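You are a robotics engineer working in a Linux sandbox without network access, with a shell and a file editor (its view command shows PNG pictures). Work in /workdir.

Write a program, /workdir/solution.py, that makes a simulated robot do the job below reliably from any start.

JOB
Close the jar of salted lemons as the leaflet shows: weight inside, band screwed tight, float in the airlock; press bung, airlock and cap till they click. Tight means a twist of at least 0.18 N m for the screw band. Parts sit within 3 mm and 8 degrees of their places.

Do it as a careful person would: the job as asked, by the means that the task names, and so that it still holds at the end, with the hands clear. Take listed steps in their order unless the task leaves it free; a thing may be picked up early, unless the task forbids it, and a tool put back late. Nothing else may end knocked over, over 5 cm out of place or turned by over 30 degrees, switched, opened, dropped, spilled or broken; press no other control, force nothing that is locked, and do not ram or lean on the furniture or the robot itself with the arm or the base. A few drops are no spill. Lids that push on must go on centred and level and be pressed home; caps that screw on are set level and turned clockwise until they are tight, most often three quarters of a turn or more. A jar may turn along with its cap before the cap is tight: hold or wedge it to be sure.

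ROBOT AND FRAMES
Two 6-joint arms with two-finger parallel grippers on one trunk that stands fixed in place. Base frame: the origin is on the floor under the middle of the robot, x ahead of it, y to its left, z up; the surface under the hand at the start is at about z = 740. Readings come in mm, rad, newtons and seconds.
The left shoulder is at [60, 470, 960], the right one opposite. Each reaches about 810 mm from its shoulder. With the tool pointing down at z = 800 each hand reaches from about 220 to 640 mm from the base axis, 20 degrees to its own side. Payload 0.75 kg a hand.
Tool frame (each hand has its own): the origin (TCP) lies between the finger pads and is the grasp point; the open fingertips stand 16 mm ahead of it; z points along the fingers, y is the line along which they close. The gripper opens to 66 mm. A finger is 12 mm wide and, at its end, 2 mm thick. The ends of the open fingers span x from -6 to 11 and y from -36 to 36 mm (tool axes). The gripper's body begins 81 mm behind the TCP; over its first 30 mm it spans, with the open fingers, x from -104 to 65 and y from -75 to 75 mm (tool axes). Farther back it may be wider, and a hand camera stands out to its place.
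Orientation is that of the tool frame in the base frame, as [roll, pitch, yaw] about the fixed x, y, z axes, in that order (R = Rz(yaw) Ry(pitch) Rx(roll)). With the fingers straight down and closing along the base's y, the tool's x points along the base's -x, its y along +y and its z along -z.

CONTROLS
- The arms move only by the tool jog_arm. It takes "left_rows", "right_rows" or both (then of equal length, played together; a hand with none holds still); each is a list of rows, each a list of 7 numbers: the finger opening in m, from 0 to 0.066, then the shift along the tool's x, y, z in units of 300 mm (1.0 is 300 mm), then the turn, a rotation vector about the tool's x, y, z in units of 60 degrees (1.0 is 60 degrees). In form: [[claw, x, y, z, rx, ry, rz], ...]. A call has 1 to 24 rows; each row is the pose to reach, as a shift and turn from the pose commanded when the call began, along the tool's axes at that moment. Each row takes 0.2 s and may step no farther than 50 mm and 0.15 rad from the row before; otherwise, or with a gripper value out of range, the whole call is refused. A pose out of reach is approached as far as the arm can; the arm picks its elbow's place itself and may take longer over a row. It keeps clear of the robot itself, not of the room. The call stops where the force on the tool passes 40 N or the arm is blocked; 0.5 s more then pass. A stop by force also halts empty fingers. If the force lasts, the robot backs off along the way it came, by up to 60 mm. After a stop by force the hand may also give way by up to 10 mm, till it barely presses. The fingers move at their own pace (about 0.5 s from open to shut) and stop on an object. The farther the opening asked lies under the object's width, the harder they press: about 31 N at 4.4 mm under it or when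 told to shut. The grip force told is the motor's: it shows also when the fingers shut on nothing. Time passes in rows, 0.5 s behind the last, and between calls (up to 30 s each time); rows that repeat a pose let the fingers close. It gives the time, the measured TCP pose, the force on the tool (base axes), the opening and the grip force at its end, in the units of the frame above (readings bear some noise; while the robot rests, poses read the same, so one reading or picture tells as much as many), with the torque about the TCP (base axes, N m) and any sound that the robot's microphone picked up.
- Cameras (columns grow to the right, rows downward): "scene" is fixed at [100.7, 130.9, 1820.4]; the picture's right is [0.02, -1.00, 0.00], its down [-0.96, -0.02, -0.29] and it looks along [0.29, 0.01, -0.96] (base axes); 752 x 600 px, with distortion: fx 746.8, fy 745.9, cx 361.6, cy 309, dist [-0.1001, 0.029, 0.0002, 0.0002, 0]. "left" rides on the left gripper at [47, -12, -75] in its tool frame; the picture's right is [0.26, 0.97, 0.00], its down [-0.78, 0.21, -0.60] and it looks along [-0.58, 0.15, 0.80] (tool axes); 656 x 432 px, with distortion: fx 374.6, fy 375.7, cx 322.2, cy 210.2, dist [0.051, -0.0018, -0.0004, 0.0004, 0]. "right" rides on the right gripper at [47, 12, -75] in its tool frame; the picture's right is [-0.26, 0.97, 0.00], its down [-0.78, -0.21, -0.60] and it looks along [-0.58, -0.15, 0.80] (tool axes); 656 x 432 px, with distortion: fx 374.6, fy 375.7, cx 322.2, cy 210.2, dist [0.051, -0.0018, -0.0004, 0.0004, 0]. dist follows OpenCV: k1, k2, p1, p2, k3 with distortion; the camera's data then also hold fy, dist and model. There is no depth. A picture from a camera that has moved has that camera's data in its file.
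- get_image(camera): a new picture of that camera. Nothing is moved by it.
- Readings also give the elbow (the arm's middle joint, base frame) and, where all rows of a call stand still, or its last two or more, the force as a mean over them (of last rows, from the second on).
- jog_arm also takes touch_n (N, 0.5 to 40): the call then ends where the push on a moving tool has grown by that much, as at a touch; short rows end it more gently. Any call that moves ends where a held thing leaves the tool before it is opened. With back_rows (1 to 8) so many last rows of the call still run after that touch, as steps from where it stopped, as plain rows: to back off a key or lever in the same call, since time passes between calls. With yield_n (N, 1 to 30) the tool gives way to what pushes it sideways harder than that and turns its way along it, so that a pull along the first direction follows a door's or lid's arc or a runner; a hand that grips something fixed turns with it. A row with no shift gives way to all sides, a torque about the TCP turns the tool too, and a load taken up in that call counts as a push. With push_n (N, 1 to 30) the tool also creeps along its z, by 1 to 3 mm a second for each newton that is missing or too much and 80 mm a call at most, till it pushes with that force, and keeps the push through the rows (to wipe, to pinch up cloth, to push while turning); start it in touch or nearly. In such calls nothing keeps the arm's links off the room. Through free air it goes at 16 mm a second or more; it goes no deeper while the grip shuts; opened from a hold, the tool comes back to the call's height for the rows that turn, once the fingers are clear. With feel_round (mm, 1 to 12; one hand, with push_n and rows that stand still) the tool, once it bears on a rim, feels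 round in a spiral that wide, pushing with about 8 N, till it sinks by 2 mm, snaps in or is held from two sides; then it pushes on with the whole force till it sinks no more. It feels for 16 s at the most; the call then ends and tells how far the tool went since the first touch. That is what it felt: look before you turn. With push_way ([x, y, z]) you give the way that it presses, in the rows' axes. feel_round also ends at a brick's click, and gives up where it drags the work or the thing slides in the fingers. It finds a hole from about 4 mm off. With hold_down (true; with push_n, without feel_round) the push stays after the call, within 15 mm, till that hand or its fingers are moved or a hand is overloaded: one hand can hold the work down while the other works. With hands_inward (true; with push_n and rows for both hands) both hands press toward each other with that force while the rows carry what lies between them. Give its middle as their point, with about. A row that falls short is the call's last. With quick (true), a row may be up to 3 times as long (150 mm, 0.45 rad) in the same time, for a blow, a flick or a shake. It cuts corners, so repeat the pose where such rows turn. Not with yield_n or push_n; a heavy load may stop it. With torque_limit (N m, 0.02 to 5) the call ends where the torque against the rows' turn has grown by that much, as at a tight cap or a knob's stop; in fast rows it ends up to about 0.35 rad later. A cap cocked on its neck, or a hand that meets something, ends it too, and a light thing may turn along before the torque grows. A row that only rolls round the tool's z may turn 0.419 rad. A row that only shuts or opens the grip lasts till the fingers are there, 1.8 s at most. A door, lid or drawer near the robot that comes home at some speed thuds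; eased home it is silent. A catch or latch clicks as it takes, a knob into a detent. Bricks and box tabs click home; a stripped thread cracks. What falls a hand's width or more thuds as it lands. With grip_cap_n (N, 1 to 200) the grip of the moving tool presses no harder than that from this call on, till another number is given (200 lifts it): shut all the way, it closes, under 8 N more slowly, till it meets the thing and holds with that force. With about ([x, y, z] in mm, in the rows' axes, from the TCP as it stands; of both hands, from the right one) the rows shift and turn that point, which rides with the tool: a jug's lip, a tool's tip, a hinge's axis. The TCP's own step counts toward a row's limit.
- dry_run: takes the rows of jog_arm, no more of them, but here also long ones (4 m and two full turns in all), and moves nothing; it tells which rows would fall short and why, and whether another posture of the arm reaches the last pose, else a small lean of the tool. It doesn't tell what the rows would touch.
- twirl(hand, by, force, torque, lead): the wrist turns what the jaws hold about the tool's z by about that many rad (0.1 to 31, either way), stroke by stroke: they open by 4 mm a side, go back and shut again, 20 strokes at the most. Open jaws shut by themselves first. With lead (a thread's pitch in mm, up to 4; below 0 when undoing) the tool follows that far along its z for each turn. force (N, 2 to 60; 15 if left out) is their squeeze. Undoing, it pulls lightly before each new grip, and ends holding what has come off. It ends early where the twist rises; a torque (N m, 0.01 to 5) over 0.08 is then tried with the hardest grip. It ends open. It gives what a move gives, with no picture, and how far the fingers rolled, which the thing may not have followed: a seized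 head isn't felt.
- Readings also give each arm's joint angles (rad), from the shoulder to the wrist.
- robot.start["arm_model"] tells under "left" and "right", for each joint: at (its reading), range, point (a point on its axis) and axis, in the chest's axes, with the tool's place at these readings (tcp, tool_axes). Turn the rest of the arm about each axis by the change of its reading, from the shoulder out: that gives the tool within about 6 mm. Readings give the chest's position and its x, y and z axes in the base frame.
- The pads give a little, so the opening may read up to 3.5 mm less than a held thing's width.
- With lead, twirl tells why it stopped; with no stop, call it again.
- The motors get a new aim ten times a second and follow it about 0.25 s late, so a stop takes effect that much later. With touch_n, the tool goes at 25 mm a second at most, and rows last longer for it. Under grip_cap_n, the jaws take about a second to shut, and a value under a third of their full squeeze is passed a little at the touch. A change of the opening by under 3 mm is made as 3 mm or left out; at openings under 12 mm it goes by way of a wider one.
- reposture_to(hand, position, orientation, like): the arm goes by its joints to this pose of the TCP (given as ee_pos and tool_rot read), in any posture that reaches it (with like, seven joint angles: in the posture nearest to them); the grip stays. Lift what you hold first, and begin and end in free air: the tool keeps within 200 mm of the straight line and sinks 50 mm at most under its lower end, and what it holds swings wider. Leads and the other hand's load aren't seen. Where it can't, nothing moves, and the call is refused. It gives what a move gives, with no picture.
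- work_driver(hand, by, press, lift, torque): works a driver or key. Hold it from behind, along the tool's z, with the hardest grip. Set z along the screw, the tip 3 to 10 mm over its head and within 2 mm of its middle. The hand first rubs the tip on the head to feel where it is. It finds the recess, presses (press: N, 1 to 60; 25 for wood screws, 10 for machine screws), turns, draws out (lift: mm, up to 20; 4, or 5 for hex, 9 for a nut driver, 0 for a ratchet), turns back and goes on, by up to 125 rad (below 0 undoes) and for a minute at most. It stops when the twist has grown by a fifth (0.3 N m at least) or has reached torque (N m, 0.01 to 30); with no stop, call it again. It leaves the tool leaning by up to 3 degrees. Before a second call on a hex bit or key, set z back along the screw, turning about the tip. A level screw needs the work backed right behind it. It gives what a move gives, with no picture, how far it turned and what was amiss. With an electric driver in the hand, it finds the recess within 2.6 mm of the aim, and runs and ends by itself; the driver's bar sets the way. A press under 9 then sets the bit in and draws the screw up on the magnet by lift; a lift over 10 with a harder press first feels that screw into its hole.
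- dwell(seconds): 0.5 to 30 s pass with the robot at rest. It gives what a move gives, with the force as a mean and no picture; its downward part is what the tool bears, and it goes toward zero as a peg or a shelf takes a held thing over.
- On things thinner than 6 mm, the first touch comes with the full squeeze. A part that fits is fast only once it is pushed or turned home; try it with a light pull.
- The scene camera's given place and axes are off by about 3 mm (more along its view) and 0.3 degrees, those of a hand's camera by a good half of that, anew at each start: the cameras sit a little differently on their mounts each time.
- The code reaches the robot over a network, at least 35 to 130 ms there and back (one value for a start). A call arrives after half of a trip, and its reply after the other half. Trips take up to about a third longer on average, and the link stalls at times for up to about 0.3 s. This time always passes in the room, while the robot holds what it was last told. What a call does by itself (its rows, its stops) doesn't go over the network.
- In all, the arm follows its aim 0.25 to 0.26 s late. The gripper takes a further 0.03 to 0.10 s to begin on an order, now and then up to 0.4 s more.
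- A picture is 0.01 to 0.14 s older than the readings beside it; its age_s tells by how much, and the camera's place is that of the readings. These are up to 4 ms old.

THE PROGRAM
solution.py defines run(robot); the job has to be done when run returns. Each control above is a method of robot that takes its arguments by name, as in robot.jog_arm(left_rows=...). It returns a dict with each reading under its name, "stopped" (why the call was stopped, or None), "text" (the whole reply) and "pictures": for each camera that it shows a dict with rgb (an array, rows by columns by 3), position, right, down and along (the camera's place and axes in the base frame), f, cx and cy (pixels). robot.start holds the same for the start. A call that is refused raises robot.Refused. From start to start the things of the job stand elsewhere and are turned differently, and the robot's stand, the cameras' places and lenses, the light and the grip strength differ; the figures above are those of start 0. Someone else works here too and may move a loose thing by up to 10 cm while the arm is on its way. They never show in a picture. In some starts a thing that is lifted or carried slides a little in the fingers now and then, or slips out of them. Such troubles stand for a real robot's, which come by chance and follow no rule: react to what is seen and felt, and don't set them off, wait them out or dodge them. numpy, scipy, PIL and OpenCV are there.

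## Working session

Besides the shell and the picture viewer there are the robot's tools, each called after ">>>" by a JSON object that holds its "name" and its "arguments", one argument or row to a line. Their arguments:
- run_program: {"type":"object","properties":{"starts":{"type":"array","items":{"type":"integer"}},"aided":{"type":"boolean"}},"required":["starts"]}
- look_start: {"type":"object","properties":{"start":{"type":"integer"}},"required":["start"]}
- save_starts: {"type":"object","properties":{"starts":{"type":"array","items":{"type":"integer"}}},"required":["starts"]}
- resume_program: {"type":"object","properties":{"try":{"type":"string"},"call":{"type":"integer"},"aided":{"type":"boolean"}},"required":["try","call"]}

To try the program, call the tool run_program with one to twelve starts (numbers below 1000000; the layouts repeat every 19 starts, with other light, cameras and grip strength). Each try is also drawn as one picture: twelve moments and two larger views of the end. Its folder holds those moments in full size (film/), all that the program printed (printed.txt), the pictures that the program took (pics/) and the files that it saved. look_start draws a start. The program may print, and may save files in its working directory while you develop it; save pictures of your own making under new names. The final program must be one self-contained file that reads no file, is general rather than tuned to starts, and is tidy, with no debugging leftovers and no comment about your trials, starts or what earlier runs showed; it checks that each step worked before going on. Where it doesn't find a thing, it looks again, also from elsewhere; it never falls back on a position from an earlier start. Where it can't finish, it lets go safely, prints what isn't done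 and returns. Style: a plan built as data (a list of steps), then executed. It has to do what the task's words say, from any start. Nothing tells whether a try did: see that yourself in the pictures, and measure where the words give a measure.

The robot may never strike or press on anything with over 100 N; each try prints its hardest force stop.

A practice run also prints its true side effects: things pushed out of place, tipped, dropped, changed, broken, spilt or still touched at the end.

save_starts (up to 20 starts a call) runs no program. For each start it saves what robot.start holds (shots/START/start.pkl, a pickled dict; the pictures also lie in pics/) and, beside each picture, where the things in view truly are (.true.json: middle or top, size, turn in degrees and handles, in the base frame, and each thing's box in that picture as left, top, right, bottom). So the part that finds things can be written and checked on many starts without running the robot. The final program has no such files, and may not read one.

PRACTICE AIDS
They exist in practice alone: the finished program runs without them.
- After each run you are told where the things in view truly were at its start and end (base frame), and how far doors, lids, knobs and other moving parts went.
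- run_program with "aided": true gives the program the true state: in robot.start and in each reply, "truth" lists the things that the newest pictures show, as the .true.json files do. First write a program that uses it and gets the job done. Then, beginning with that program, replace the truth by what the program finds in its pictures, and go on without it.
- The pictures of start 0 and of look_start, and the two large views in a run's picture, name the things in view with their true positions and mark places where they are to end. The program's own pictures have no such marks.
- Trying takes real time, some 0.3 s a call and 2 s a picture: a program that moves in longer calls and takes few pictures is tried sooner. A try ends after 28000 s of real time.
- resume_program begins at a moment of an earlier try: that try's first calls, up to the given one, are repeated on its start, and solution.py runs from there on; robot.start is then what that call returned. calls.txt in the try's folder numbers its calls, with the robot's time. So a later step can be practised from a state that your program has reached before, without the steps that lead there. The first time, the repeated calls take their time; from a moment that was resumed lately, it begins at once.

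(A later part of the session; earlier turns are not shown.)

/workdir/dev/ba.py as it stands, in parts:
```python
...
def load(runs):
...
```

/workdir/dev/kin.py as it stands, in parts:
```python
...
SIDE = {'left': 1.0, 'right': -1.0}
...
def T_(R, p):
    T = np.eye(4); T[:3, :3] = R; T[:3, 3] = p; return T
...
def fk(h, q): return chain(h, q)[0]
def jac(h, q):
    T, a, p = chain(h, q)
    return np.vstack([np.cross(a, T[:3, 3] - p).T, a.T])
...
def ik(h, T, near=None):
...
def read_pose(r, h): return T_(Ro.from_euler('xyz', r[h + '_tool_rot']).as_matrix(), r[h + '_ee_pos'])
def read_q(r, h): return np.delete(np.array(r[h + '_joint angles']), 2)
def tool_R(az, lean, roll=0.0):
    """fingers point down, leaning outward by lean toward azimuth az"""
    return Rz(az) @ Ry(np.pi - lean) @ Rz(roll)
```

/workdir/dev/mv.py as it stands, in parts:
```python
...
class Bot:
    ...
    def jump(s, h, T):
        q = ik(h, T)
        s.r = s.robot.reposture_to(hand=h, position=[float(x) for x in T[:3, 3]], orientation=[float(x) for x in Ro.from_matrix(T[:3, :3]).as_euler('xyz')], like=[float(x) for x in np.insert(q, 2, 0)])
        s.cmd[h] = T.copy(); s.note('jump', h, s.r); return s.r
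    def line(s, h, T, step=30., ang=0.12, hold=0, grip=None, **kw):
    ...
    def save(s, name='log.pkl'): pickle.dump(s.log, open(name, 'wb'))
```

View /workdir/tmp/a.png

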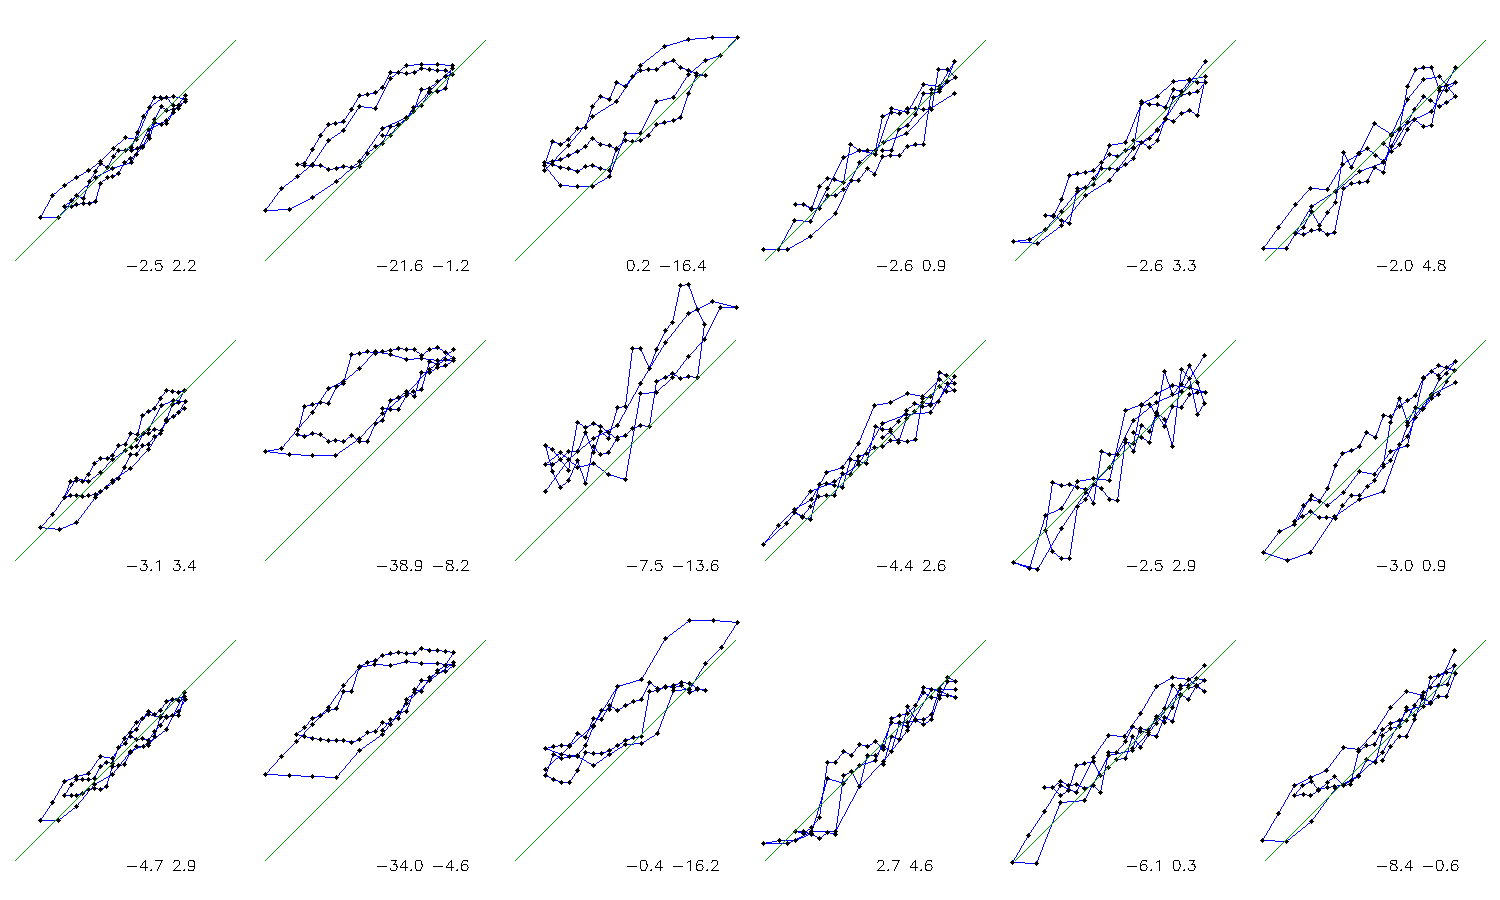

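```bash
cd /workdir; cat > dev/an12.py <<'E'
import sys; sys.path.insert(0,'/workdir/dev')
from ba import *
np.set_printoptions(precision=1,suppress=True,linewidth=220)
L=[e for e in pickle.load(open('runs/007_start16/log.pkl','rb')) if e['kind']=='line']
print(L[0]['r'])
for k in (0,1):
  D=L[70*k:70*k+50]; h=D[0]['h']
  q0=ik(h,D[19]['cmd'],read_q(D[19]['r'],h))
  for e in D:
    r=e['r']; qr=read_q(r,h); q=ik(h,read_pose(r,h),qr); qc=ik(h,e['cmd'],qr)
    J=jac(h,q); J[:3]/=1000
    print((qc-q0)*1000,(qr-q0)*1000,(q-qr)*1000,np.array(r[h+'_ee_pos'])-e['cmd'][:3,3],(J.T@np.r_[r.get(h+'_mean force',r[h+'_ft_force']),r[h+'_torque']]*10))
E
python3 dev/an12.py
```

```text
{'stopped': None, 'time_s': 5.3, 'left_ee_pos': [380.1, 399.1, 1013.5], 'left_tool_rot': [3.141, 0.277, 3.038], 'left_ft_force': [9.0, -3.2, 2.6], 'left_torque': [0.08, 0.27, 0.02], 'left_gripper_width': 65.9, 'left_gripper_force': 0.0, 'left_joint angles': [0.241, -0.264, 0.0, 2.035, -0.042, 1.096, 0.152], 'left_elbow': [40.0, 475.0, 1265.0], 'right_ee_pos': [283.8, -239.5, 938.7], 'right_tool_rot': [3.081, 0.094, -1.925], 'right_ft_force': [-0.1, 1.0, 4.6], 'right_torque': [-0.09, -0.06, 0.04], 'right_gripper_width': 65.9, 'right_gripper_force': 0.1, 'right_joint angles': [0.74, -0.072, 0.0, 2.079, 0.11, 1.082, -0.531], 'right_elbow': [87.9, -444.9, 1264.0], "right joints allow a turn about the tool's z of": [3.491, -2.443], 'chest position': [-0.2, -0.1, 960.1], 'chest axes': [[1.0, 0.0, 0.0], [0.0, 1.0, 0.0], [0.0, 0.0, 1.0]], 'pictures': {}}
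[ 1.5  3.  -2.   2.   2.   2. ] [ 0.  8. -1.  0.  2. -1.] [-0.1 -2.3  1.2 -0.2  0.4  2.5] [-0.  -1.2 -1.6] [  2.9 -14.7 -14.8   1.1  -1.4  -0.4]
[ 3.  6. -4.  4.  4.  4.] [ 0.  8. -1.  0.  2. -1.] [ 0.3 -2.3  2.  -0.  -0.2  0.7] [ 0.2 -2.  -1.4] [-2.2 -8.  -6.5 -2.5 -1.4 -0.7]
[ 4.5  9.  -6.   6.   6.   6. ] [ 2. 12. -0.  5.  4.  1.] [-1.3 -2.1  1.5  0.1 -1.2  0.4] [-0.3 -2.2 -2.4] [ -1.5 -10.2   0.1  -1.2   3.2  -0.4]
[ 6. 12. -8.  8.  8.  8.] [ 4. 14. -1.  5.  9.  5.] [-1.  -1.9  4.   1.2 -3.9  0.1] [-1.3 -3.  -3.1] [-0.8  1.2 23.9 -1.  12.2  0.3]
[  7.5  15.  -10.   10.   10.   10. ] [ 7. 17. -1.  7.  9.  8.] [-0.2 -2.   1.8  1.9 -1.3 -0.3] [-1.9 -2.4 -3. ] [ 2.3 -0.5 15.9 -1.5 11.3 -0.7]
[  9.  18. -12.  12.  12.  12.] [ 7. 24. -3. 12. 14.  8.] [-0.7 -0.6  2.7  2.1 -0.9 -2.2] [-2.7 -3.2 -4.9] [ 3.2  7.4 34.3 -1.8 15.8 -0.4]
[ 10.5  21.  -14.   14.   14.   14. ] [ 7. 26. -3. 12. 14.  6.] [-0.5 -2.3  1.5  2.  -0.1  0.1] [-2.1 -3.7 -4.4] [ 1.3  7.5 37.6 -3.3 18.6 -0.7]
[ 12.  24. -16.  16.  16.  16.] [ 9. 28. -3. 14. 14. 15.] [ 0.5 -1.8  0.5  0.7  0.1  0.7] [-2.2 -3.5 -4.5] [ 1.9  6.9 30.3 -2.8 15.  -0.9]
[ 13.5  27.  -18.   18.   18.   18. ] [12. 29. -5. 16. 14. 15.] [-0.8 -0.7  2.1  1.2  0.6  1.2] [-2.5 -3.6 -4.6] [ 2.   7.1 35.4 -3.4 16.5 -1.1]
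[ 15.  30. -20.  20.  20.  20.] [12. 31. -5. 17. 20. 15.] [ 0.2 -2.1  1.8  1.  -3.1  1.9] [-2.6 -4.2 -4.3] [ 0.6  9.2 35.  -3.6 15.  -0.6]
[ 13.5  27.  -18.   18.   18.   18. ] [12. 31. -7. 19. 20. 15.] [-0.9 -0.6  3.3  1.1 -3.  -0.2] [-3.  -3.4 -5. ] [ 1.7  4.8 32.5 -2.9 18.4 -0.4]
[ 12.  24. -16.  16.  16.  16.] [12. 31. -7. 19. 20. 15.] [-0.9 -0.3  2.6  1.  -2.6 -0.2] [-3.3 -2.5 -5.3] [ 2.   3.9 16.7 -1.5 11.  -0.7]
[ 10.5  21.  -14.   14.   14.   14. ] [12. 31. -7. 10. 16. 20.] [ 1.2 -0.1  2.4  0.1 -1.4  0.6] [-2.7 -2.3 -5.9] [-2.3  7.6  4.  -0.5  0.6  0.5]
[  9.  18. -12.  12.  12.  12.] [12. 31. -7. 10. 16. 19.] [ 1.2  0.2  1.7  0.1 -1.   1.7] [-3.1 -1.5 -6.1] [ 2.5  6.2 15.6 -0.5  5.7 -0. ]
[  7.5  15.  -10.   10.   10.   10. ] [12. 31. -7. 10. 14. 19.] [ 1.  -1.2  3.   0.3 -3.4  1.1] [-3.1 -0.4 -6.4] [  0.8   2.3 -26.8   3.6 -16.1   0.5]
[ 6. 12. -8.  8.  8.  8.] [10. 31. -7. 10. 14. 17.] [ 0.7 -1.5  3.1  0.4 -2.6 -1.1] [-3.2 -0.3 -6.7] [ -2.4   3.7 -21.7   1.4 -14.5   0.4]
[ 4.5  9.  -6.   6.   6.   6. ] [ 7. 31. -7. 10. 13.  3.] [ 1.3 -1.3  2.3 -0.8 -1.7  2. ] [-2.7 -0.  -7. ] [  1.3   3.9 -17.    2.9 -10.5   0.6]
[ 3.  6. -4.  4.  4.  4.] [ 4. 31. -7. 10. 13. -1.] [ 0.3 -1.3  1.9 -0.7 -0.9  2. ] [-2.3 -0.2 -7.3] [  1.7   1.7 -23.8   3.4 -14.1   0.4]
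[ 1.5  3.  -2.   2.   2.   2. ] [ 0. 24. -1.  9.  2. -4.] [ 0.7 -0.1  1.3 -0.7 -1.3  1.2] [-1.2 -0.  -7.3] [ -3.5   1.7 -34.3   2.1 -21.7   1.1]
[0. 0. 0. 0. 0. 0.] [ 0. 24. -1.  0.  2. -1.] [-0.1 -1.9  3.3 -0.2 -2.1 -0.4] [-0.9 -0.9 -7.7] [  0.9   3.5 -29.4   3.5 -19.4   0.4]
[-1.5 -3.   2.  -2.  -2.  -2. ] [ 0. 22. -0.  0. -1. -1.] [-0.2 -0.7  2.2 -0.1 -0.7  1.4] [-1.   0.1 -7.8] [ -1.5  -1.7 -36.9   1.8 -20.5   0.1]
[-3. -6.  4. -4. -4. -4.] [-2. 22. -0.  0. -1. -2.] [ 0.4 -1.2  2.4 -0.1 -0.2  1. ] [-1.3  0.4 -8.1] [ -0.    2.5 -34.9   3.2 -22.8   0.6]
[-4.5 -9.   6.  -6.  -6.  -6. ] [-3. 17. -0.  0. -1. -4.] [-1.5 -1.5  3.6  1.3 -2.  -0.5] [-1.1  0.8 -7.1] [ -1.7   3.7 -36.2   2.3 -24.1   0.8]
[ -6. -12.   8.  -8.  -8.  -8.] [-3. 14.  4. -7. -3. -2.] [-0.3 -2.9  2.4 -1.1 -2.   1.4] [-1.   0.2 -7. ] [ -0.7   1.3 -33.4   1.5 -20.    0. ]
[ -7.5 -15.   10.  -10.  -10.  -10. ] [ -5.  12.   6.  -7.  -5. -15.] [-0.5 -1.9  0.9 -0.3 -0.6  1.8] [-1.1  0.6 -7.1] [  0.2  -4.  -39.7   2.3 -21.    0.1]
[ -9. -18.  12. -12. -12. -12.] [ -7.  10.   6.  -7.  -5. -16.] [-0.8 -0.1  1.5 -0.2 -0.8  0.4] [-1.1  0.7 -7.6] [  0.9   1.5 -29.6   1.9 -18.6   0. ]
[-10.5 -21.   14.  -14.  -14.  -14. ] [-12.   7.   7.  -9.  -7. -20.] [-0.2 -1.6  1.2 -0.2  0.7  1.2] [-0.3  0.2 -6.8] [ -2.1  -1.1 -36.2   2.  -20.5   0.2]
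[-12. -24.  16. -16. -16. -16.] [-10.   1.  13. -14. -12. -16.] [-1.3 -0.9  1.1 -0.9 -0.3  0.7] [-0.8 -0.1 -7.2] [ -0.3   1.3 -35.5   1.1 -21.4  -0. ]
[-13.5 -27.   18.  -18.  -18.  -18. ] [-12.  -4.  18. -14. -15. -18.] [-0.6 -1.3  0.6  0.3 -1.5 -1.3] [-1.4  0.2 -7.1] [ -1.3   4.7 -26.9   1.2 -18.7   0.2]
[-15. -30.  20. -20. -20. -20.] [-14.  -4.  18. -14. -15. -20.] [-0.2 -1.4  0.7  0.4 -1.4 -1. ] [-1.5  0.6 -7.4] [  2.4   0.4 -31.2   3.5 -19.8   0.4]
[-13.5 -27.   18.  -18.  -18.  -18. ] [-14.  -6.  18. -14. -15. -20.] [-0.2  0.2  1.2  0.4 -1.4 -1. ] [-1.2 -0.3 -7.1] [ -2.9   6.6 -16.9  -0.4 -13.9   0.2]
[-12. -24.  16. -16. -16. -16.] [-14.  -6.  20. -14. -17. -20.] [ 0.4  0.2 -0.  -0.6 -0.7 -0. ] [-0.8 -1.1 -6.9] [ -2.9  -1.7 -37.1   0.8 -20.8   0.4]
[-10.5 -21.   14.  -14.  -14.  -14. ] [-14.  -6.  20. -14. -17. -20.] [ 0.6  0.2  0.6 -0.5 -1.5  0.1] [-0.4 -1.8 -6.7] [ -0.8   0.9 -25.   -0.4 -18.7  -0.6]
[ -9. -18.  12. -12. -12. -12.] [-12.  -6.  20. -12.  -8. -20.] [-1.4 -1.5  2.3  0.7 -1.7 -1.2] [-2.1 -3.6 -6.3] [-1.6 10.5 19.1 -3.8  4.2 -0.8]
[ -7.5 -15.   10.  -10.  -10.  -10. ] [-12.  -6.  20. -12.  -8. -20.] [-0.9 -1.2  1.6  0.7 -1.4 -0.6] [-1.7 -4.1 -5.8] [-1.1  4.1  9.4 -3.   4.  -0.9]
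[ -6. -12.   8.  -8.  -8.  -8.] [ -7.  -6.  20. -11.  -7.  -8.] [-1.3 -0.5  0.2  1.2 -0.2 -1.7] [-2.4 -3.6 -5.3] [ 1.7  3.1 12.8 -1.   6.7 -0.8]
[-4.5 -9.   6.  -6.  -6.  -6. ] [-7. -6. 18. -9. -5. -8.] [ 0.1 -0.7  2.1  1.4  0.3 -0.3] [-2.9 -4.  -4.8] [ 1.5  8.  34.  -2.7 15.3 -0.6]
[-3. -6.  4. -4. -4. -4.] [-7. -6. 18. -9. -3. -8.] [ 0.3 -0.5  1.8  1.4 -1.7 -0.1] [-2.5 -4.7 -4.4] [ 3.7  8.4 35.7 -1.7 16.2 -0.5]
[-1.5 -3.   2.  -2.  -2.  -2. ] [-5.  0. 16. -5. -3. -8.] [-1.  -1.3  2.4  0.3 -1.9  0.1] [-2.2 -4.6 -5.2] [ 2.1  8.5 38.9 -2.8 17.9 -0.8]
[ 0.  0.  0. -0. -0.  0.] [-3.  1. 14. -5. -3. -6.] [-0.2  0.5  1.9 -1.  -0.7  1.5] [-1.9 -4.6 -5. ] [ 1.2 10.3 37.  -3.2 16.4 -0.8]
[ 1.5  3.  -2.   2.   2.   2. ] [-2.  5. 14. -4.  0. -6.] [-0.2 -2.6  2.9  2.3 -2.2  0.3] [-2.6 -4.9 -5.2] [ 0.2  7.1 30.7 -3.9 16.3 -1. ]
[ 3.  6. -4.  4.  4.  4.] [-2. 10. 13. -2.  2.  3.] [ 1.  -1.1 -0.4  0.5 -0.2  0.5] [-2.2 -5.1 -5.7] [-0.1  9.6 38.1 -4.4 18.4 -1. ]
[ 4.5  9.  -6.   6.   6.   6. ] [ 0. 10. 11. -2.  2.  5.] [ 0.8 -0.7  2.3  0.5 -1.4  0.3] [-2.1 -5.4 -5.6] [ 1.4  6.  36.6 -3.  19.7 -0.8]
[ 6. 12. -8.  8.  8.  8.] [ 4. 14.  7.  0.  6.  6.] [-0.4 -1.9  3.9  0.8 -3.7  0.9] [-2.3 -5.  -5.4] [-2.7  7.5 28.3 -5.2 12.6 -1.1]
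[  7.5  15.  -10.   10.   10.   10. ] [ 7. 17.  4.  2.  9.  8.] [ 0.6 -0.8  1.7 -0.7 -1.   2.1] [-2.5 -4.4 -4.9] [ 0.3  9.2 36.9 -4.  16.6 -1. ]
[  9.  18. -12.  12.  12.  12.] [10. 19.  2.  2.  9. 12.] [ 0.8 -1.7  3.3 -0.7 -1.9  1.3] [-2.6 -4.3 -4.7] [ 2.8  9.7 38.6 -2.6 18.1 -0.8]
[ 10.5  21.  -14.   14.   14.   14. ] [10. 24. -0. 14. 11. 12.] [-0.2 -2.1  2.6  1.1 -1.9  0.5] [-3.2 -3.1 -4.9] [ 0.8  6.5 28.  -2.8 13.7 -0.1]
[ 12.  24. -16.  16.  16.  16.] [10. 24. -1. 14. 11. 12.] [ 0.1 -1.4  2.5  1.1 -1.2 -1.2] [-2.6 -3.6 -4.4] [ 1.7  8.2 28.9 -2.2 12.4 -0.3]
[ 13.5  27.  -18.   18.   18.   18. ] [10. 26. -1. 17. 11. 12.] [ 0.3 -2.3  3.1  0.1 -2.3 -0.1] [-2.5 -4.1 -4.5] [ 0.8  4.4 28.4 -3.4 13.9 -0.4]
[ 15.  30. -20.  20.  20.  20.] [12. 35. -7. 23. 20. 12.] [ 0.5 -2.5  3.2 -1.  -1.7  1.3] [-3.3 -3.7 -5.2] [ 4.3  7.1 34.8 -2.1 16.4 -0.7]
[ 1.5  3.  -2.   2.   2.   2. ] [ 1. 18.  1.  4.  5. -3.] [-0.3 -1.9  1.6 -1.  -0.7 -0.5] [ -0.5   1.1 -10.4] [ -4.6 -34.8 -39.2  -2.  -21.5   0.2]
[ 3.  6. -4.  4.  4.  4.] [ 2. 18.  3.  4.  3.  9.] [-1.1 -2.4  1.4  0.6  0.  -2.2] [ 0.1  1.8 -9.4] [ 0.2 -2.4 13.6  0.7 13.3 -0.3]
[ 4.5  9.  -6.   6.   6.   6. ] [ 4. 18.  3.  2.  5. 11.] [ 0.2 -2.4  2.9 -0.1 -3.   1.9] [-0.2  1.6 -8.5] [ -0.4 -22.9 -15.2   0.7  -4.1   0.8]
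[ 6. 12. -8.  8.  8.  8.] [ 4. 23.  5.  7. 12.  5.] [ 0.  -2.2  1.6  0.9 -2.7  1.8] [ -0.7   3.  -11.4] [-2.  23.8 56.5  0.2 44.2 -0.2]
[  7.5  15.  -10.   10.   10.   10. ] [ 4. 25.  1. 11. 10.  7.] [ 1.1 -2.3  4.5 -1.4 -2.3  3.6] [ -0.2   2.9 -10.8] [-1.2 -5.6 11.7 -1.1 16.1 -0.3]
[  9.  18. -12.  12.  12.  12.] [ 6. 27.  3. 11.  5. 11.] [-1.  -3.8  3.9  1.  -4.1 -0.8] [ 1.1  2.7 -9.7] [ -0.5 -25.2 -28.   -1.9 -14.6  -0.5]
[ 10.5  21.  -14.   14.   14.   14. ] [ 8. 35. -6. 11. 21. 12.] [-0.5 -1.   0.9  0.3 -0.9  1.6] [  0.2   3.7 -12.3] [-6.6 34.1 61.6 -0.5 44.9 -0.4]
[ 12.  24. -16.  16.  16.  16.] [11. 37. -8. 11. 21. 18.] [ 0.4 -4.   5.5  1.1 -3.1 -0.2] [ -0.9   2.9 -11.1] [-1.1 -4.6 11.1  0.4 14.9  0.3]
[ 13.5  27.  -18.   18.   18.   18. ] [11. 37. -2. 16. 10. 18.] [ 0.8 -2.3  2.1  0.6 -1.1  1. ] [ -0.    2.1 -11.1] [-7.3  0.6 12.1 -2.7 10.7 -0.4]
[ 15.  30. -20.  20.  20.  20.] [15. 37. -2. 16. 14. 21.] [-0.1 -1.8  3.   0.5 -2.5  1.2] [ -0.9   2.2 -10.7] [-0.9 10.8 37.2  0.3 31.  -0.2]
[ 13.5  27.  -18.   18.   18.   18. ] [ 15.  41. -11.  18.  21.  21.] [-0.7 -3.4  5.7  0.7 -4.1 -0.4] [ -1.8   1.3 -11.6] [-7.3 26.3 58.2 -1.7 45.2 -0.5]
[ 12.  24. -16.  16.  16.  16.] [ 15.  42. -13.  18.  22.  19.] [-0.4 -2.5  3.6  1.3 -0.8 -0.3] [ -3.1   0.4 -13. ] [-0.2  7.4  6.1 -0.8  1.6 -0.3]
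[ 10.5  21.  -14.   14.   14.   14. ] [ 15.  42. -11.  13.  19.  18.] [-0.1 -3.2  3.4 -2.  -2.6  1.7] [ -2.8  -0.1 -14.1] [-2.  -7.  -9.2 -0.2 -4.9  0.2]
[  9.  18. -12.  12.  12.  12.] [ 13.  41. -11.  13.  19.  16.] [-0.2 -4.5  8.3 -2.2 -5.   2. ] [ -3.    0.3 -15.6] [-2.7 16.9 29.3  0.2 20.2 -0.2]
[  7.5  15.  -10.   10.   10.   10. ] [  9.  41. -13.  13.  24.  12.] [ 1.4 -2.3  4.6 -1.4 -4.4  1.6] [ -2.9   0.4 -16.7] [ 1.2  5.3  5.2 -0.3  2.2 -0.1]
[ 6. 12. -8.  8.  8.  8.] [ 9. 42. -4.  9. 12. 12.] [ 0.5 -3.2  4.8  0.8 -3.3  0.4] [ -3.1  -0.2 -20.7] [  6.6 -16.1 -46.2   1.6 -37.7   0.7]
[ 4.5  9.  -6.   6.   6.   6. ] [ 9. 41. -4.  7. 14. 11.] [-0.4 -1.9  2.9  0.  -2.7 -0.1] [ -3.4  -0.2 -21.7] [ 0.3 10.   4.9  1.8  0.5  0.7]
[ 3.  6. -4.  4.  4.  4.] [ 4. 41. -4.  6. 14.  5.] [-0.  -2.5  3.3 -0.8 -2.8  3.4] [ -1.9   1.1 -22.8] [ 3.5 10.7 -0.4  1.3 -6.3  0.4]
[ 1.5  3.  -2.   2.   2.   2. ] [ 4. 41. -2.  6.  7.  5.] [ 0.2 -3.2  5.2 -0.9 -5.4  3.6] [ -2.4  -0.7 -24.4] [  3.4  -5.7 -36.6   0.9 -34.    0.6]
[0. 0. 0. 0. 0. 0.] [ 1. 41. -2.  6.  7.  4.] [ 0.3 -4.   5.7 -0.2 -5.  -1. ] [ -2.1  -0.3 -25.5] [ -2.3   3.7 -26.1  -0.5 -28.8   0.4]
[-1.5 -3.   2.  -2.  -2.  -2. ] [ 1. 41.  3. -3.  0.  4.] [ 0.1 -3.1  2.4 -0.4 -1.1  0.5] [ -1.6  -0.2 -27.6] [  1.8 -15.6 -63.1  -0.2 -54.6   0.8]
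[-3. -6.  4. -4. -4. -4.] [-1. 39.  5. -3.  0.  0.] [-0.5 -1.9  1.2  0.2 -1.2  0.9] [ -1.5   0.  -28.8] [  6.6   6.  -32.5   1.5 -36.1   0.4]
[-4.5 -9.   6.  -6.  -6.  -6. ] [-1. 39.  5. -3.  0. -2.] [-1.2 -2.2  0.8  0.6 -0.5  2. ] [ -2.2  -0.5 -29.9] [  6.8  17.  -16.9   1.6 -26.7   0.1]
[ -6. -12.   8.  -8.  -8.  -8.] [ -3.  28.  13.  -8. -11.  -2.] [ 0.8 -2.3  4.  -1.4 -2.3  1.2] [ -2.1  -1.  -27.2] [  8.2   8.6 -21.3   1.9 -26.5   0.4]
[ -7.5 -15.   10.  -10.  -10.  -10. ] [-3. 27. 13. -8. -7. -5.] [-0.5 -2.6  5.1 -0.9 -3.   1.1] [ -3.   -0.8 -28.5] [ 10.1  -1.9 -42.7   2.4 -40.5   0.7]
[ -9. -18.  12. -12. -12. -12.] [ -6.  21.  15.  -8.  -7. -10.] [-0.1 -3.2  4.1 -0.5 -2.5  0.3] [ -2.8  -0.4 -26.1] [  7.7  -9.6 -49.5   1.1 -44.6   0.5]
[-10.5 -21.   14.  -14.  -14.  -14. ] [ -8.  20.  15.  -8.  -7. -14.] [ 0.2 -1.7  2.9 -0.7 -1.6  1. ] [ -2.9  -0.6 -27.3] [  3.   23.2  -6.    1.1 -17.6   0.3]
[-12. -24.  16. -16. -16. -16.] [ -8.  20.  15. -17.  -7. -14.] [ 0.4 -2.6  3.3 -0.5 -1.9  1.6] [ -2.7  -0.6 -28.1] [  1.6  -1.9 -45.    0.1 -43.2   0.7]
[-13.5 -27.   18.  -18.  -18.  -18. ] [ -8.  18.  15. -17.  -7. -16.] [ 0.1 -1.2  3.   0.2 -1.2  2. ] [ -3.7  -1.3 -29.1] [  2.4  21.1 -11.4   1.7 -22.4   0.6]
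[-15. -30.  20. -20. -20. -20.] [-12.   9.  27. -15. -18. -19.] [ 0.2 -3.2  4.3 -0.6 -2.1  1.1] [ -3.1  -0.6 -27.5] [  3.6   2.7 -31.7  -0.1 -31.6  -0.3]
[-13.5 -27.   18.  -18.  -18.  -18. ] [-12.   7.  31. -17. -23. -19.] [ 0.7 -1.7  4.2  0.3 -2.3  2.4] [ -2.2  -0.  -26.9] [ -0.3 -14.  -59.8  -1.  -50.8   0.6]
[-12. -24.  16. -16. -16. -16.] [-12.   7.  41. -15. -27. -17.] [ 0.5 -0.5  0.3  1.  -0.1  1.5] [ -2.    1.2 -28.5] [ 4.3 31.2 10.9  1.  -5.1 -0.3]
[-10.5 -21.   14.  -14.  -14.  -14. ] [-12.   7.  40. -13. -27. -17.] [ 0.3 -1.   1.1  1.3 -0.   0.2] [ -1.3   1.9 -26.8] [  7.1  -5.5 -45.5  -0.2 -40.9  -0.2]
[ -9. -18.  12. -12. -12. -12.] [-12.   6.  29. -12. -11. -17.] [ 0.7 -2.8  3.   0.7 -3.1  0.1] [ -0.8   3.2 -21.3] [-5.2 36.2 42.2 -0.5 23.5 -0.6]
[ -7.5 -15.   10.  -10.  -10.  -10. ] [-12.   6.  27. -12. -11. -17.] [ 0.8 -2.4  2.9  0.7 -1.4 -0. ] [  0.1   3.9 -19.5] [-5.8 32.2 43.  -0.3 26.7 -0.2]
[ -6. -12.   8.  -8.  -8.  -8.] [-10.   6.  22.  -5.  -7. -17.] [-0.4 -2.8  3.1 -0.8 -1.7  3. ] [  0.1   3.7 -16.4] [-0.7 28.1 48.3  0.7 33.4 -0.2]
[-4.5 -9.   6.  -6.  -6.  -6. ] [-10.   6.  20.  -5. -11. -14.] [ 0.7 -0.5  0.5 -1.1  1.5  2.6] [  1.2   3.4 -14.7] [ -0.5 -19.4 -36.7  -2.4 -25.7  -0.7]
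[-3. -6.  4. -4. -4. -4.] [ -8.   6.  22.  -1. -11. -12.] [-0.2 -2.7  3.3 -0.6 -1.4  0.6] [  0.8   3.5 -13.6] [-2.3 14.1 26.2 -1.  17.9 -1.1]
[-1.5 -3.   2.  -2.  -2.  -2. ] [ -8.   6.  20.  -1. -11. -10.] [ 0.8 -2.6  5.3  0.1 -1.7  0.9] [  1.3   3.9 -12.2] [-9.3  4.4 14.9 -3.  12.5 -0.6]
[-0.  0.  0. -0.  0. -0.] [-5. 13.  8.  1.  3. -9.] [ 0.6 -2.8  3.  -0.4 -0.3  1.3] [  0.7   3.6 -11.1] [-4.4 16.4 40.5 -0.9 32.5 -0.3]
[ 1.5  3.  -2.   2.   2.   2. ] [-1. 13.  8.  1.  1. -3.] [-0.1 -1.7  2.6 -0.  -1.4 -1. ] [  0.3   2.5 -10. ] [-2.4 -7.4  6.6 -0.8 12.  -0.5]
[ 3.  6. -4.  4.  4.  4.] [-1. 21. -1.  2.  8. -3.] [-0.2 -1.8  3.9  0.3 -1.8  0.4] [  1.3   3.2 -11.4] [-4.4 15.2 39.4 -1.1 32.  -0.7]
[ 4.5  9.  -6.   6.   6.   6. ] [ 1. 23. -1.  2.  8.  2.] [ 0.2 -3.   5.5  0.5 -3.4 -0.5] [  1.1   3.  -11. ] [-6.  21.1 46.4 -1.1 35.2 -0.4]
[ 6. 12. -8.  8.  8.  8.] [ 1. 23. -1.  2. 10.  2.] [ 0.4 -0.4  0.4  0.1 -0.8  1.5] [ 2.2  3.7 -9.7] [-6.4  4.2 24.6 -2.2 22.9 -0.8]
[  7.5  15.  -10.   10.   10.   10. ] [ 4. 25. -1.  4. 10.  7.] [-0.5 -4.5  5.4 -1.3 -4.   1. ] [ 1.9  3.9 -8.7] [-2.7 -3.8 15.8 -1.5 17.5 -0.7]
[  9.  18. -12.  12.  12.  12.] [ 4. 32. -4. 13. 12.  9.] [ 0.2 -2.3  3.6 -0.1 -1.1  1.4] [  1.1   3.4 -11.9] [-7.9 26.1 57.4 -1.7 44.1 -0.6]
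[ 10.5  21.  -14.   14.   14.   14. ] [ 8. 32. -4. 13. 14. 12.] [-0.7 -2.3  3.6  0.5 -3.5  1. ] [  0.5   2.8 -10.6] [-3.  12.7 37.3 -0.6 31.5 -0.6]
[ 12.  24. -16.  16.  16.  16.] [ 9. 34. -4. 14. 15. 14.] [-0.6 -2.2  1.6  2.  -1.2 -0. ] [  0.5   3.1 -10.1] [-9.2 13.5 37.  -2.7 30.1 -0.6]
[ 13.5  27.  -18.   18.   18.   18. ] [ 9. 34. -6. 14. 15. 16.] [ 0.3 -1.3  2.4  0.6 -0.6  1.2] [ 1.4  3.6 -8.8] [ 0.9 -3.2 15.  -0.  16.9 -0.4]
[ 15.  30. -20.  20.  20.  20.] [13. 35. -6. 16. 15. 19.] [-0.8 -0.5  2.4 -1.2 -0.6  1. ] [ 0.9  3.2 -8.7] [-3.3 -3.6 17.2 -1.8 18.7 -0.9]
```

```bash
cd /workdir; cat > dev/an13.py <<'E'
import json,glob
for t in json.load(open(glob.glob('shots/16/pics/*scene*.true.json')[0])) if isinstance(json.load(open(glob.glob('shots/16/pics/*scene*.true.json')[0])),list) else json.load(open(glob.glob('shots/16/pics/*scene*.true.json')[0])).items(): print(t)
E
python3 dev/an13.py; ls shots/16/pics; tail -30 runs/007_start16/printed.txt
```

```text
('time_s', 0.0)
('things', [{'name': 'lemon jar', 'centre': [410.0, 60.0, 807.0], 'size': [94.0, 94.0, 135.0], 'yaw': -90.0, 'tilt': 0, 'foot_top_z': [740.0, 875.0], 'box': [323, 208, 396, 296]}, {'name': 'brown weight', 'centre': [285.0, 270.0, 751.0], 'size': [40.0, 40.0, 23.0], 'yaw': 34.0, 'tilt': 0, 'foot_top_z': [740.0, 763.0], 'box': [166, 273, 197, 304]}, {'name': 'white jar lid', 'centre': [393.0, -53.0, 750.0], 'size': [51.0, 51.0, 20.0], 'yaw': 171.0, 'tilt': 0, 'foot_top_z': [740.0, 760.0], 'box': [415, 284, 453, 321]}, {'name': 'orange float', 'centre': [330.0, 69.0, 756.0], 'size': [18.0, 18.0, 33.0], 'yaw': -176.0, 'tilt': 0, 'foot_top_z': [740.0, 773.0], 'box': [323, 300, 338, 319]}, {'name': 'screw band', 'centre': [383.0, -136.0, 749.0], 'size': [59.0, 59.0, 18.0], 'yaw': 176.0, 'tilt': 0, 'foot_top_z':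 [740.0, 758.0], 'box': [467, 308, 514, 354]}, {'name': 'red bung', 'centre': [473.0, 142.0, 750.0], 'size': [23.0, 22.0, 21.0], 'yaw': -12.0, 'tilt': 0, 'foot_top_z': [740.0, 761.0], 'box': [313, 188, 330, 207]}, {'name': 'airlock cup', 'centre': [388.0, 189.0, 756.0], 'size': [32.0, 32.0, 62.0], 'yaw': -9.0, 'tilt': 90, 'foot_top_z': [740.0, 772.0], 'box': [249, 214, 287, 259]}, {'name': 'green airlock cap', 'centre': [342.0, -254.0, 746.0], 'size': [39.0, 39.0, 13.0], 'yaw': 48.0, 'tilt': 0, 'foot_top_z': [740.0, 753.0], 'box': [548, 377, 580, 408]}, {'name': 'airlock drainer', 'centre': [430.0, 280.0, 754.0], 'size': [124.0, 56.0, 28.0], 'yaw': -90.0, 'tilt': 0, 'foot_top_z': [740.0, 768.0], 'box': [167, 155, 267, 227]}, {'name': 'leaflet', 'centre': [610.0, -5.0, 873.0], 'size': [420.0, 193.0, 265.0], 'yaw': -90.0, 'tilt': 0, 'foot_top_z': [740.0, 1005.0], 'box': [292, -12, 683, 265]}, {'name': 'salt mill', 'centre': [640.0, 370.0, 830.0], 'size': [56.0, 56.0, 180.0], 'yaw': -90.0, 'tilt': 0, 'foot_top_z': [740.0, 920.0], 'box': [184, -12, 241, 65]}, {'name': 'pot of basil', 'centre': [595.0, -500.0, 865.0], 'size': [160.0, 160.0, 250.0], 'yaw': -70.0, 'tilt': 0, 'foot_top_z': [740.0, 990.0], 'box': [755, 267, 762, 303]}])
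000_left.json
000_left.png
000_left.true.json
000_right.json
000_right.png
000_right.true.json
000_scene.json
000_scene.png
000_scene.true.json
```

View /workdir/shots/16/pics/000_scene.png

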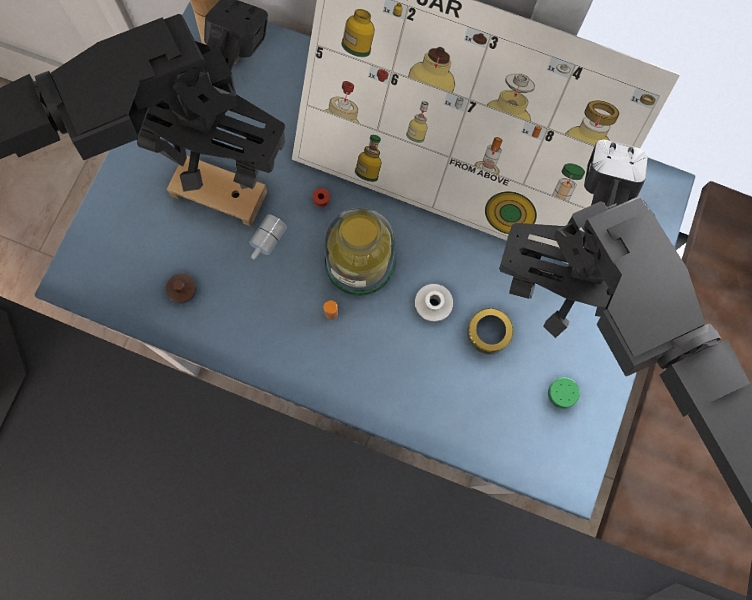

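```bash
cd /workdir; cat > solution.py <<'E'
import sys; sys.path.insert(0, '/workdir/dev')
from mv import *
np.set_printoptions(precision=1, suppress=True, linewidth=200)
K = np.array([43, 265, 227, 10.4, 37, 10.4])
def run(robot):
    b = Bot(robot)
    park = {h: T_(tool_R(-SIDE[h]*0.1, 0.3), [380, 400*SIDE[h], 1020]) for h in SIDE}
    for h in SIDE: b.jump(h, park[h])
    h = 'right'
    for p, lean, daz in (((450, -250), 0.0, 0), ((450, -250), 0.6, 0), ((300, -130), 0.5, 0.5)):
        az = np.arctan2(p[1] + 470, p[0] - 60); R = tool_R(az + daz, lean)
        b.jump(h, T_(R, [*p, 900])); b.line(h, T_(R, [*p, 790]), grip=0, hold=1)
        z = 790
        while z > 745:
            z -= 3; r = b.line(h, T_(R, [*p, z]), hold=1)
            print('down', z, r[h + '_ee_pos'], r[h + '_ft_force'])
            if r[h + '_ee_pos'][2] > z - 1: break
        q = ik(h, read_pose(r, h), read_q(r, h)); J = jac(h, q); J[:3] /= 1000; qc0 = ik(h, b.cmd[h], q)
        def go(F, tag):
            qc = qc0 + J.T @ np.array(F, float) / K
            r = b.line(h, fk(h, qc), hold=3); b.log[-1]['tag'] = tag
            print(tag, F, 'dq', (qc - read_q(r, h)) * 1000, np.array(r[h + '_ee_pos']), np.array(r[h + '_mean force']), np.array(r[h + '_torque']) * 10)
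            return r['stopped']
        for f in (3, 6, 9, 12, 15, 18):
            if go([0, 0, -f, 0, 0, 0], 'ramp'): break
        else:
            for d in ([6, 0, 0, 0, 0, 0], [-6, 0, 0, 0, 0, 0], [0, 6, 0, 0, 0, 0], [0, -6, 0, 0, 0, 0], [0] * 6):
                if go(list(np.array([0, 0, -18, 0, 0, 0]) + d), 'side'): break
        b.line(h, T_(R, [*p, 800]), hold=1); b.jump(h, T_(R, [*p, 900]))
    b.jump(h, park[h])
    b.save()
E
```

```text
(no output)
```

>>> {"name": "run_program", "arguments": {
  "starts": [16],
  "aided": true
}}

```text
start 16: the program ran to its end; ended at 101 s after 80 calls; force stops 1, the hardest at 40 N; side effects: none; picture: runs/008_start16/film.png
truly, at the start (base frame, mm): lemon jar middle [410.0, 60.0, 807.0], turned -90.0 degrees; brown weight middle [285.0, 270.0, 751.0], turned 34.0 degrees; white jar lid middle [393.0, -53.0, 750.0], turned 171.0 degrees; orange float middle [330.0, 69.0, 756.0], turned -176.0 degrees; screw band middle [383.0, -136.0, 749.0], turned 176.0 degrees; red bung middle [473.0, 142.0, 750.0], turned -12.0 degrees; airlock cup middle [388.0, 189.0, 756.0], turned -9.0 degrees; green airlock cap middle [342.0, -254.0, 746.0], turned 48.0 degrees; airlock drainer middle [430.0, 280.0, 754.0], turned -90.0 degrees; leaflet middle [610.0, -5.0, 873.0], turned -90.0 degrees; salt mill middle [640.0, 370.0, 830.0], turned -90.0 degrees; pot of basil middle [595.0, -500.0, 865.0], turned -70.0 degrees
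truly, at the end (base frame, mm): lemon jar middle [410.0, 60.0, 807.0], turned -90.0 degrees; brown weight middle [285.0, 270.0, 751.0], turned 34.0 degrees; white jar lid middle [393.0, -53.0, 750.0], turned 171.0 degrees; orange float middle [330.0, 69.0, 756.0], turned -176.0 degrees; screw band middle [383.0, -136.0, 749.0], turned 176.0 degrees; red bung middle [473.0, 142.0, 750.0], turned -12.0 degrees; airlock cup middle [388.0, 189.0, 756.0], turned -9.0 degrees; green airlock cap middle [342.0, -254.0, 746.0], turned 48.0 degrees; airlock drainer middle [430.0, 280.0, 754.0], turned -90.0 degrees; pot of basil middle [595.0, -500.0, 865.0], turned -70.0 degrees; salt mill middle [640.0, 370.0, 830.0], turned -90.0 degrees
ped in row 3 (right hand): the force on the tool passed its limit at 40 N (the readings are from after the stop); the commanded pose is now the measured one
side [np.int64(0), np.int64(0), np.int64(-18), np.int64(0), np.int64(0), np.int64(0)] dq [  0.6  42.9  26.4 -35.    4.8  33. ] [ 448.  -252.1  759.2] [-4.8 -2.2 39. ] [ 1.  -2.6  1.3]
down 787 [297.9, -131.9, 785.5] [0.8, -0.4, 4.7]
down 784 [298.0, -132.0, 782.5] [-0.1, -1.4, 4.5]
down 781 [297.5, -132.2, 778.4] [-0.8, -2.6, 4.5]
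down 778 [297.4, -132.3, 775.1] [-0.6, -3.1, 4.4]
down 775 [297.6, -132.1, 773.5] [0.5, -0.6, 4.7]
down 772 [297.4, -132.0, 770.4] [-0.9, -1.1, 5.1]
down 769 [297.3, -132.2, 767.3] [-1.0, -2.8, 4.4]
down 766 [297.0, -132.5, 763.4] [-1.6, -1.4, 5.3]
down 763 [297.2, -132.6, 761.0] [-1.2, -3.7, 7.0]
down 760 [298.1, -132.2, 761.1] [-3.1, -7.2, 13.0]
ramp [0, 0, -3, 0, 0, 0] dq [ -0.2  10.7  -2.4  17.8  -4.7 -26.4] [ 298.1 -132.1  761. ] [-6.1 -7.7 15. ] [-0.9  0.6 -1.9]
ramp [0, 0, -6, 0, 0, 0] dq [ 1.8 13.4 -0.5 -7.2 -6.9 -1.4] [ 298.5 -132.1  760.9] [-4.8 -9.7 22.4] [-2.2  1.6  1.6]
ramp [0, 0, -9, 0, 0, 0] dq [ -0.2  20.    3.4   1.9  -9.  -13.4] [ 298.1 -132.1  760.9] [-3.6 -5.6 20.1] [-0.8  2.8  1.6]
ramp [0, 0, -12, 0, 0, 0] dq [ -1.2  24.6   6.3   3.   -7.2 -20.4] [ 298.2 -132.1  760.8] [-6.5 -8.8 25. ] [-0.5  2.8 -0.6]
ramp [0, 0, -15, 0, 0, 0] dq [ -1.2  29.3   9.2 -14.   -9.4  -1.4] [ 298.2 -132.1  760.8] [-4.3 -6.6 28. ] [-1.9  1.6  1.2]
ramp [0, 0, -18, 0, 0, 0] dq [ -3.2  33.9  12.1  -5.9  -8.6 -17.4] [ 298.1 -132.1  760.7] [-5.1 -5.4 27.7] [-1.1  0.3 -3.2]
side [np.int64(6), np.int64(0), np.int64(-18), np.int64(0), np.int64(0), np.int64(0)] dq [-54.3  30.8   8.2  24.9 -29.6 -43.4] [ 299.1 -132.   760.8] [-14.3  -3.9  29.5] [-1.   5.1  2.5]
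side [np.int64(-6), np.int64(0), np.int64(-18), np.int64(0), np.int64(0), np.int64(0)] dq [43.9 37.  24.1  0.3 13.5 -3.4] [ 297.  -132.2  760.4] [ 1.2 -7.7 28.2] [-3.  -4.8 -1.1]
side [np.int64(0), np.int64(6), np.int64(-18), np.int64(0), np.int64(0), np.int64(0)] dq [ 32.   28.6   5.7  27.1  -4.3 -10.4] [ 297.3 -132.   760.5] [ -3.6 -16.2  32.4] [-4.1 -0.6  1.8]
side [np.int64(0), np.int64(-6), np.int64(-18), np.int64(0), np.int64(0), np.int64(0)] dq [-40.4  37.2  26.6   4.1 -19.8 -36.4] [ 297.4 -132.   760.5] [-10.1   0.6  28.8] [ 0.7 -0.4 -4.4]
side [np.int64(0), np.int64(0), np.int64(-18), np.int64(0), np.int64(0), np.int64(0)] dq [ -5.2  33.9  14.1   8.1  -8.6 -10.4] [ 297.3 -132.   760.5] [-3.5 -4.5 30.1] [-1.5  2.   2.1]
```

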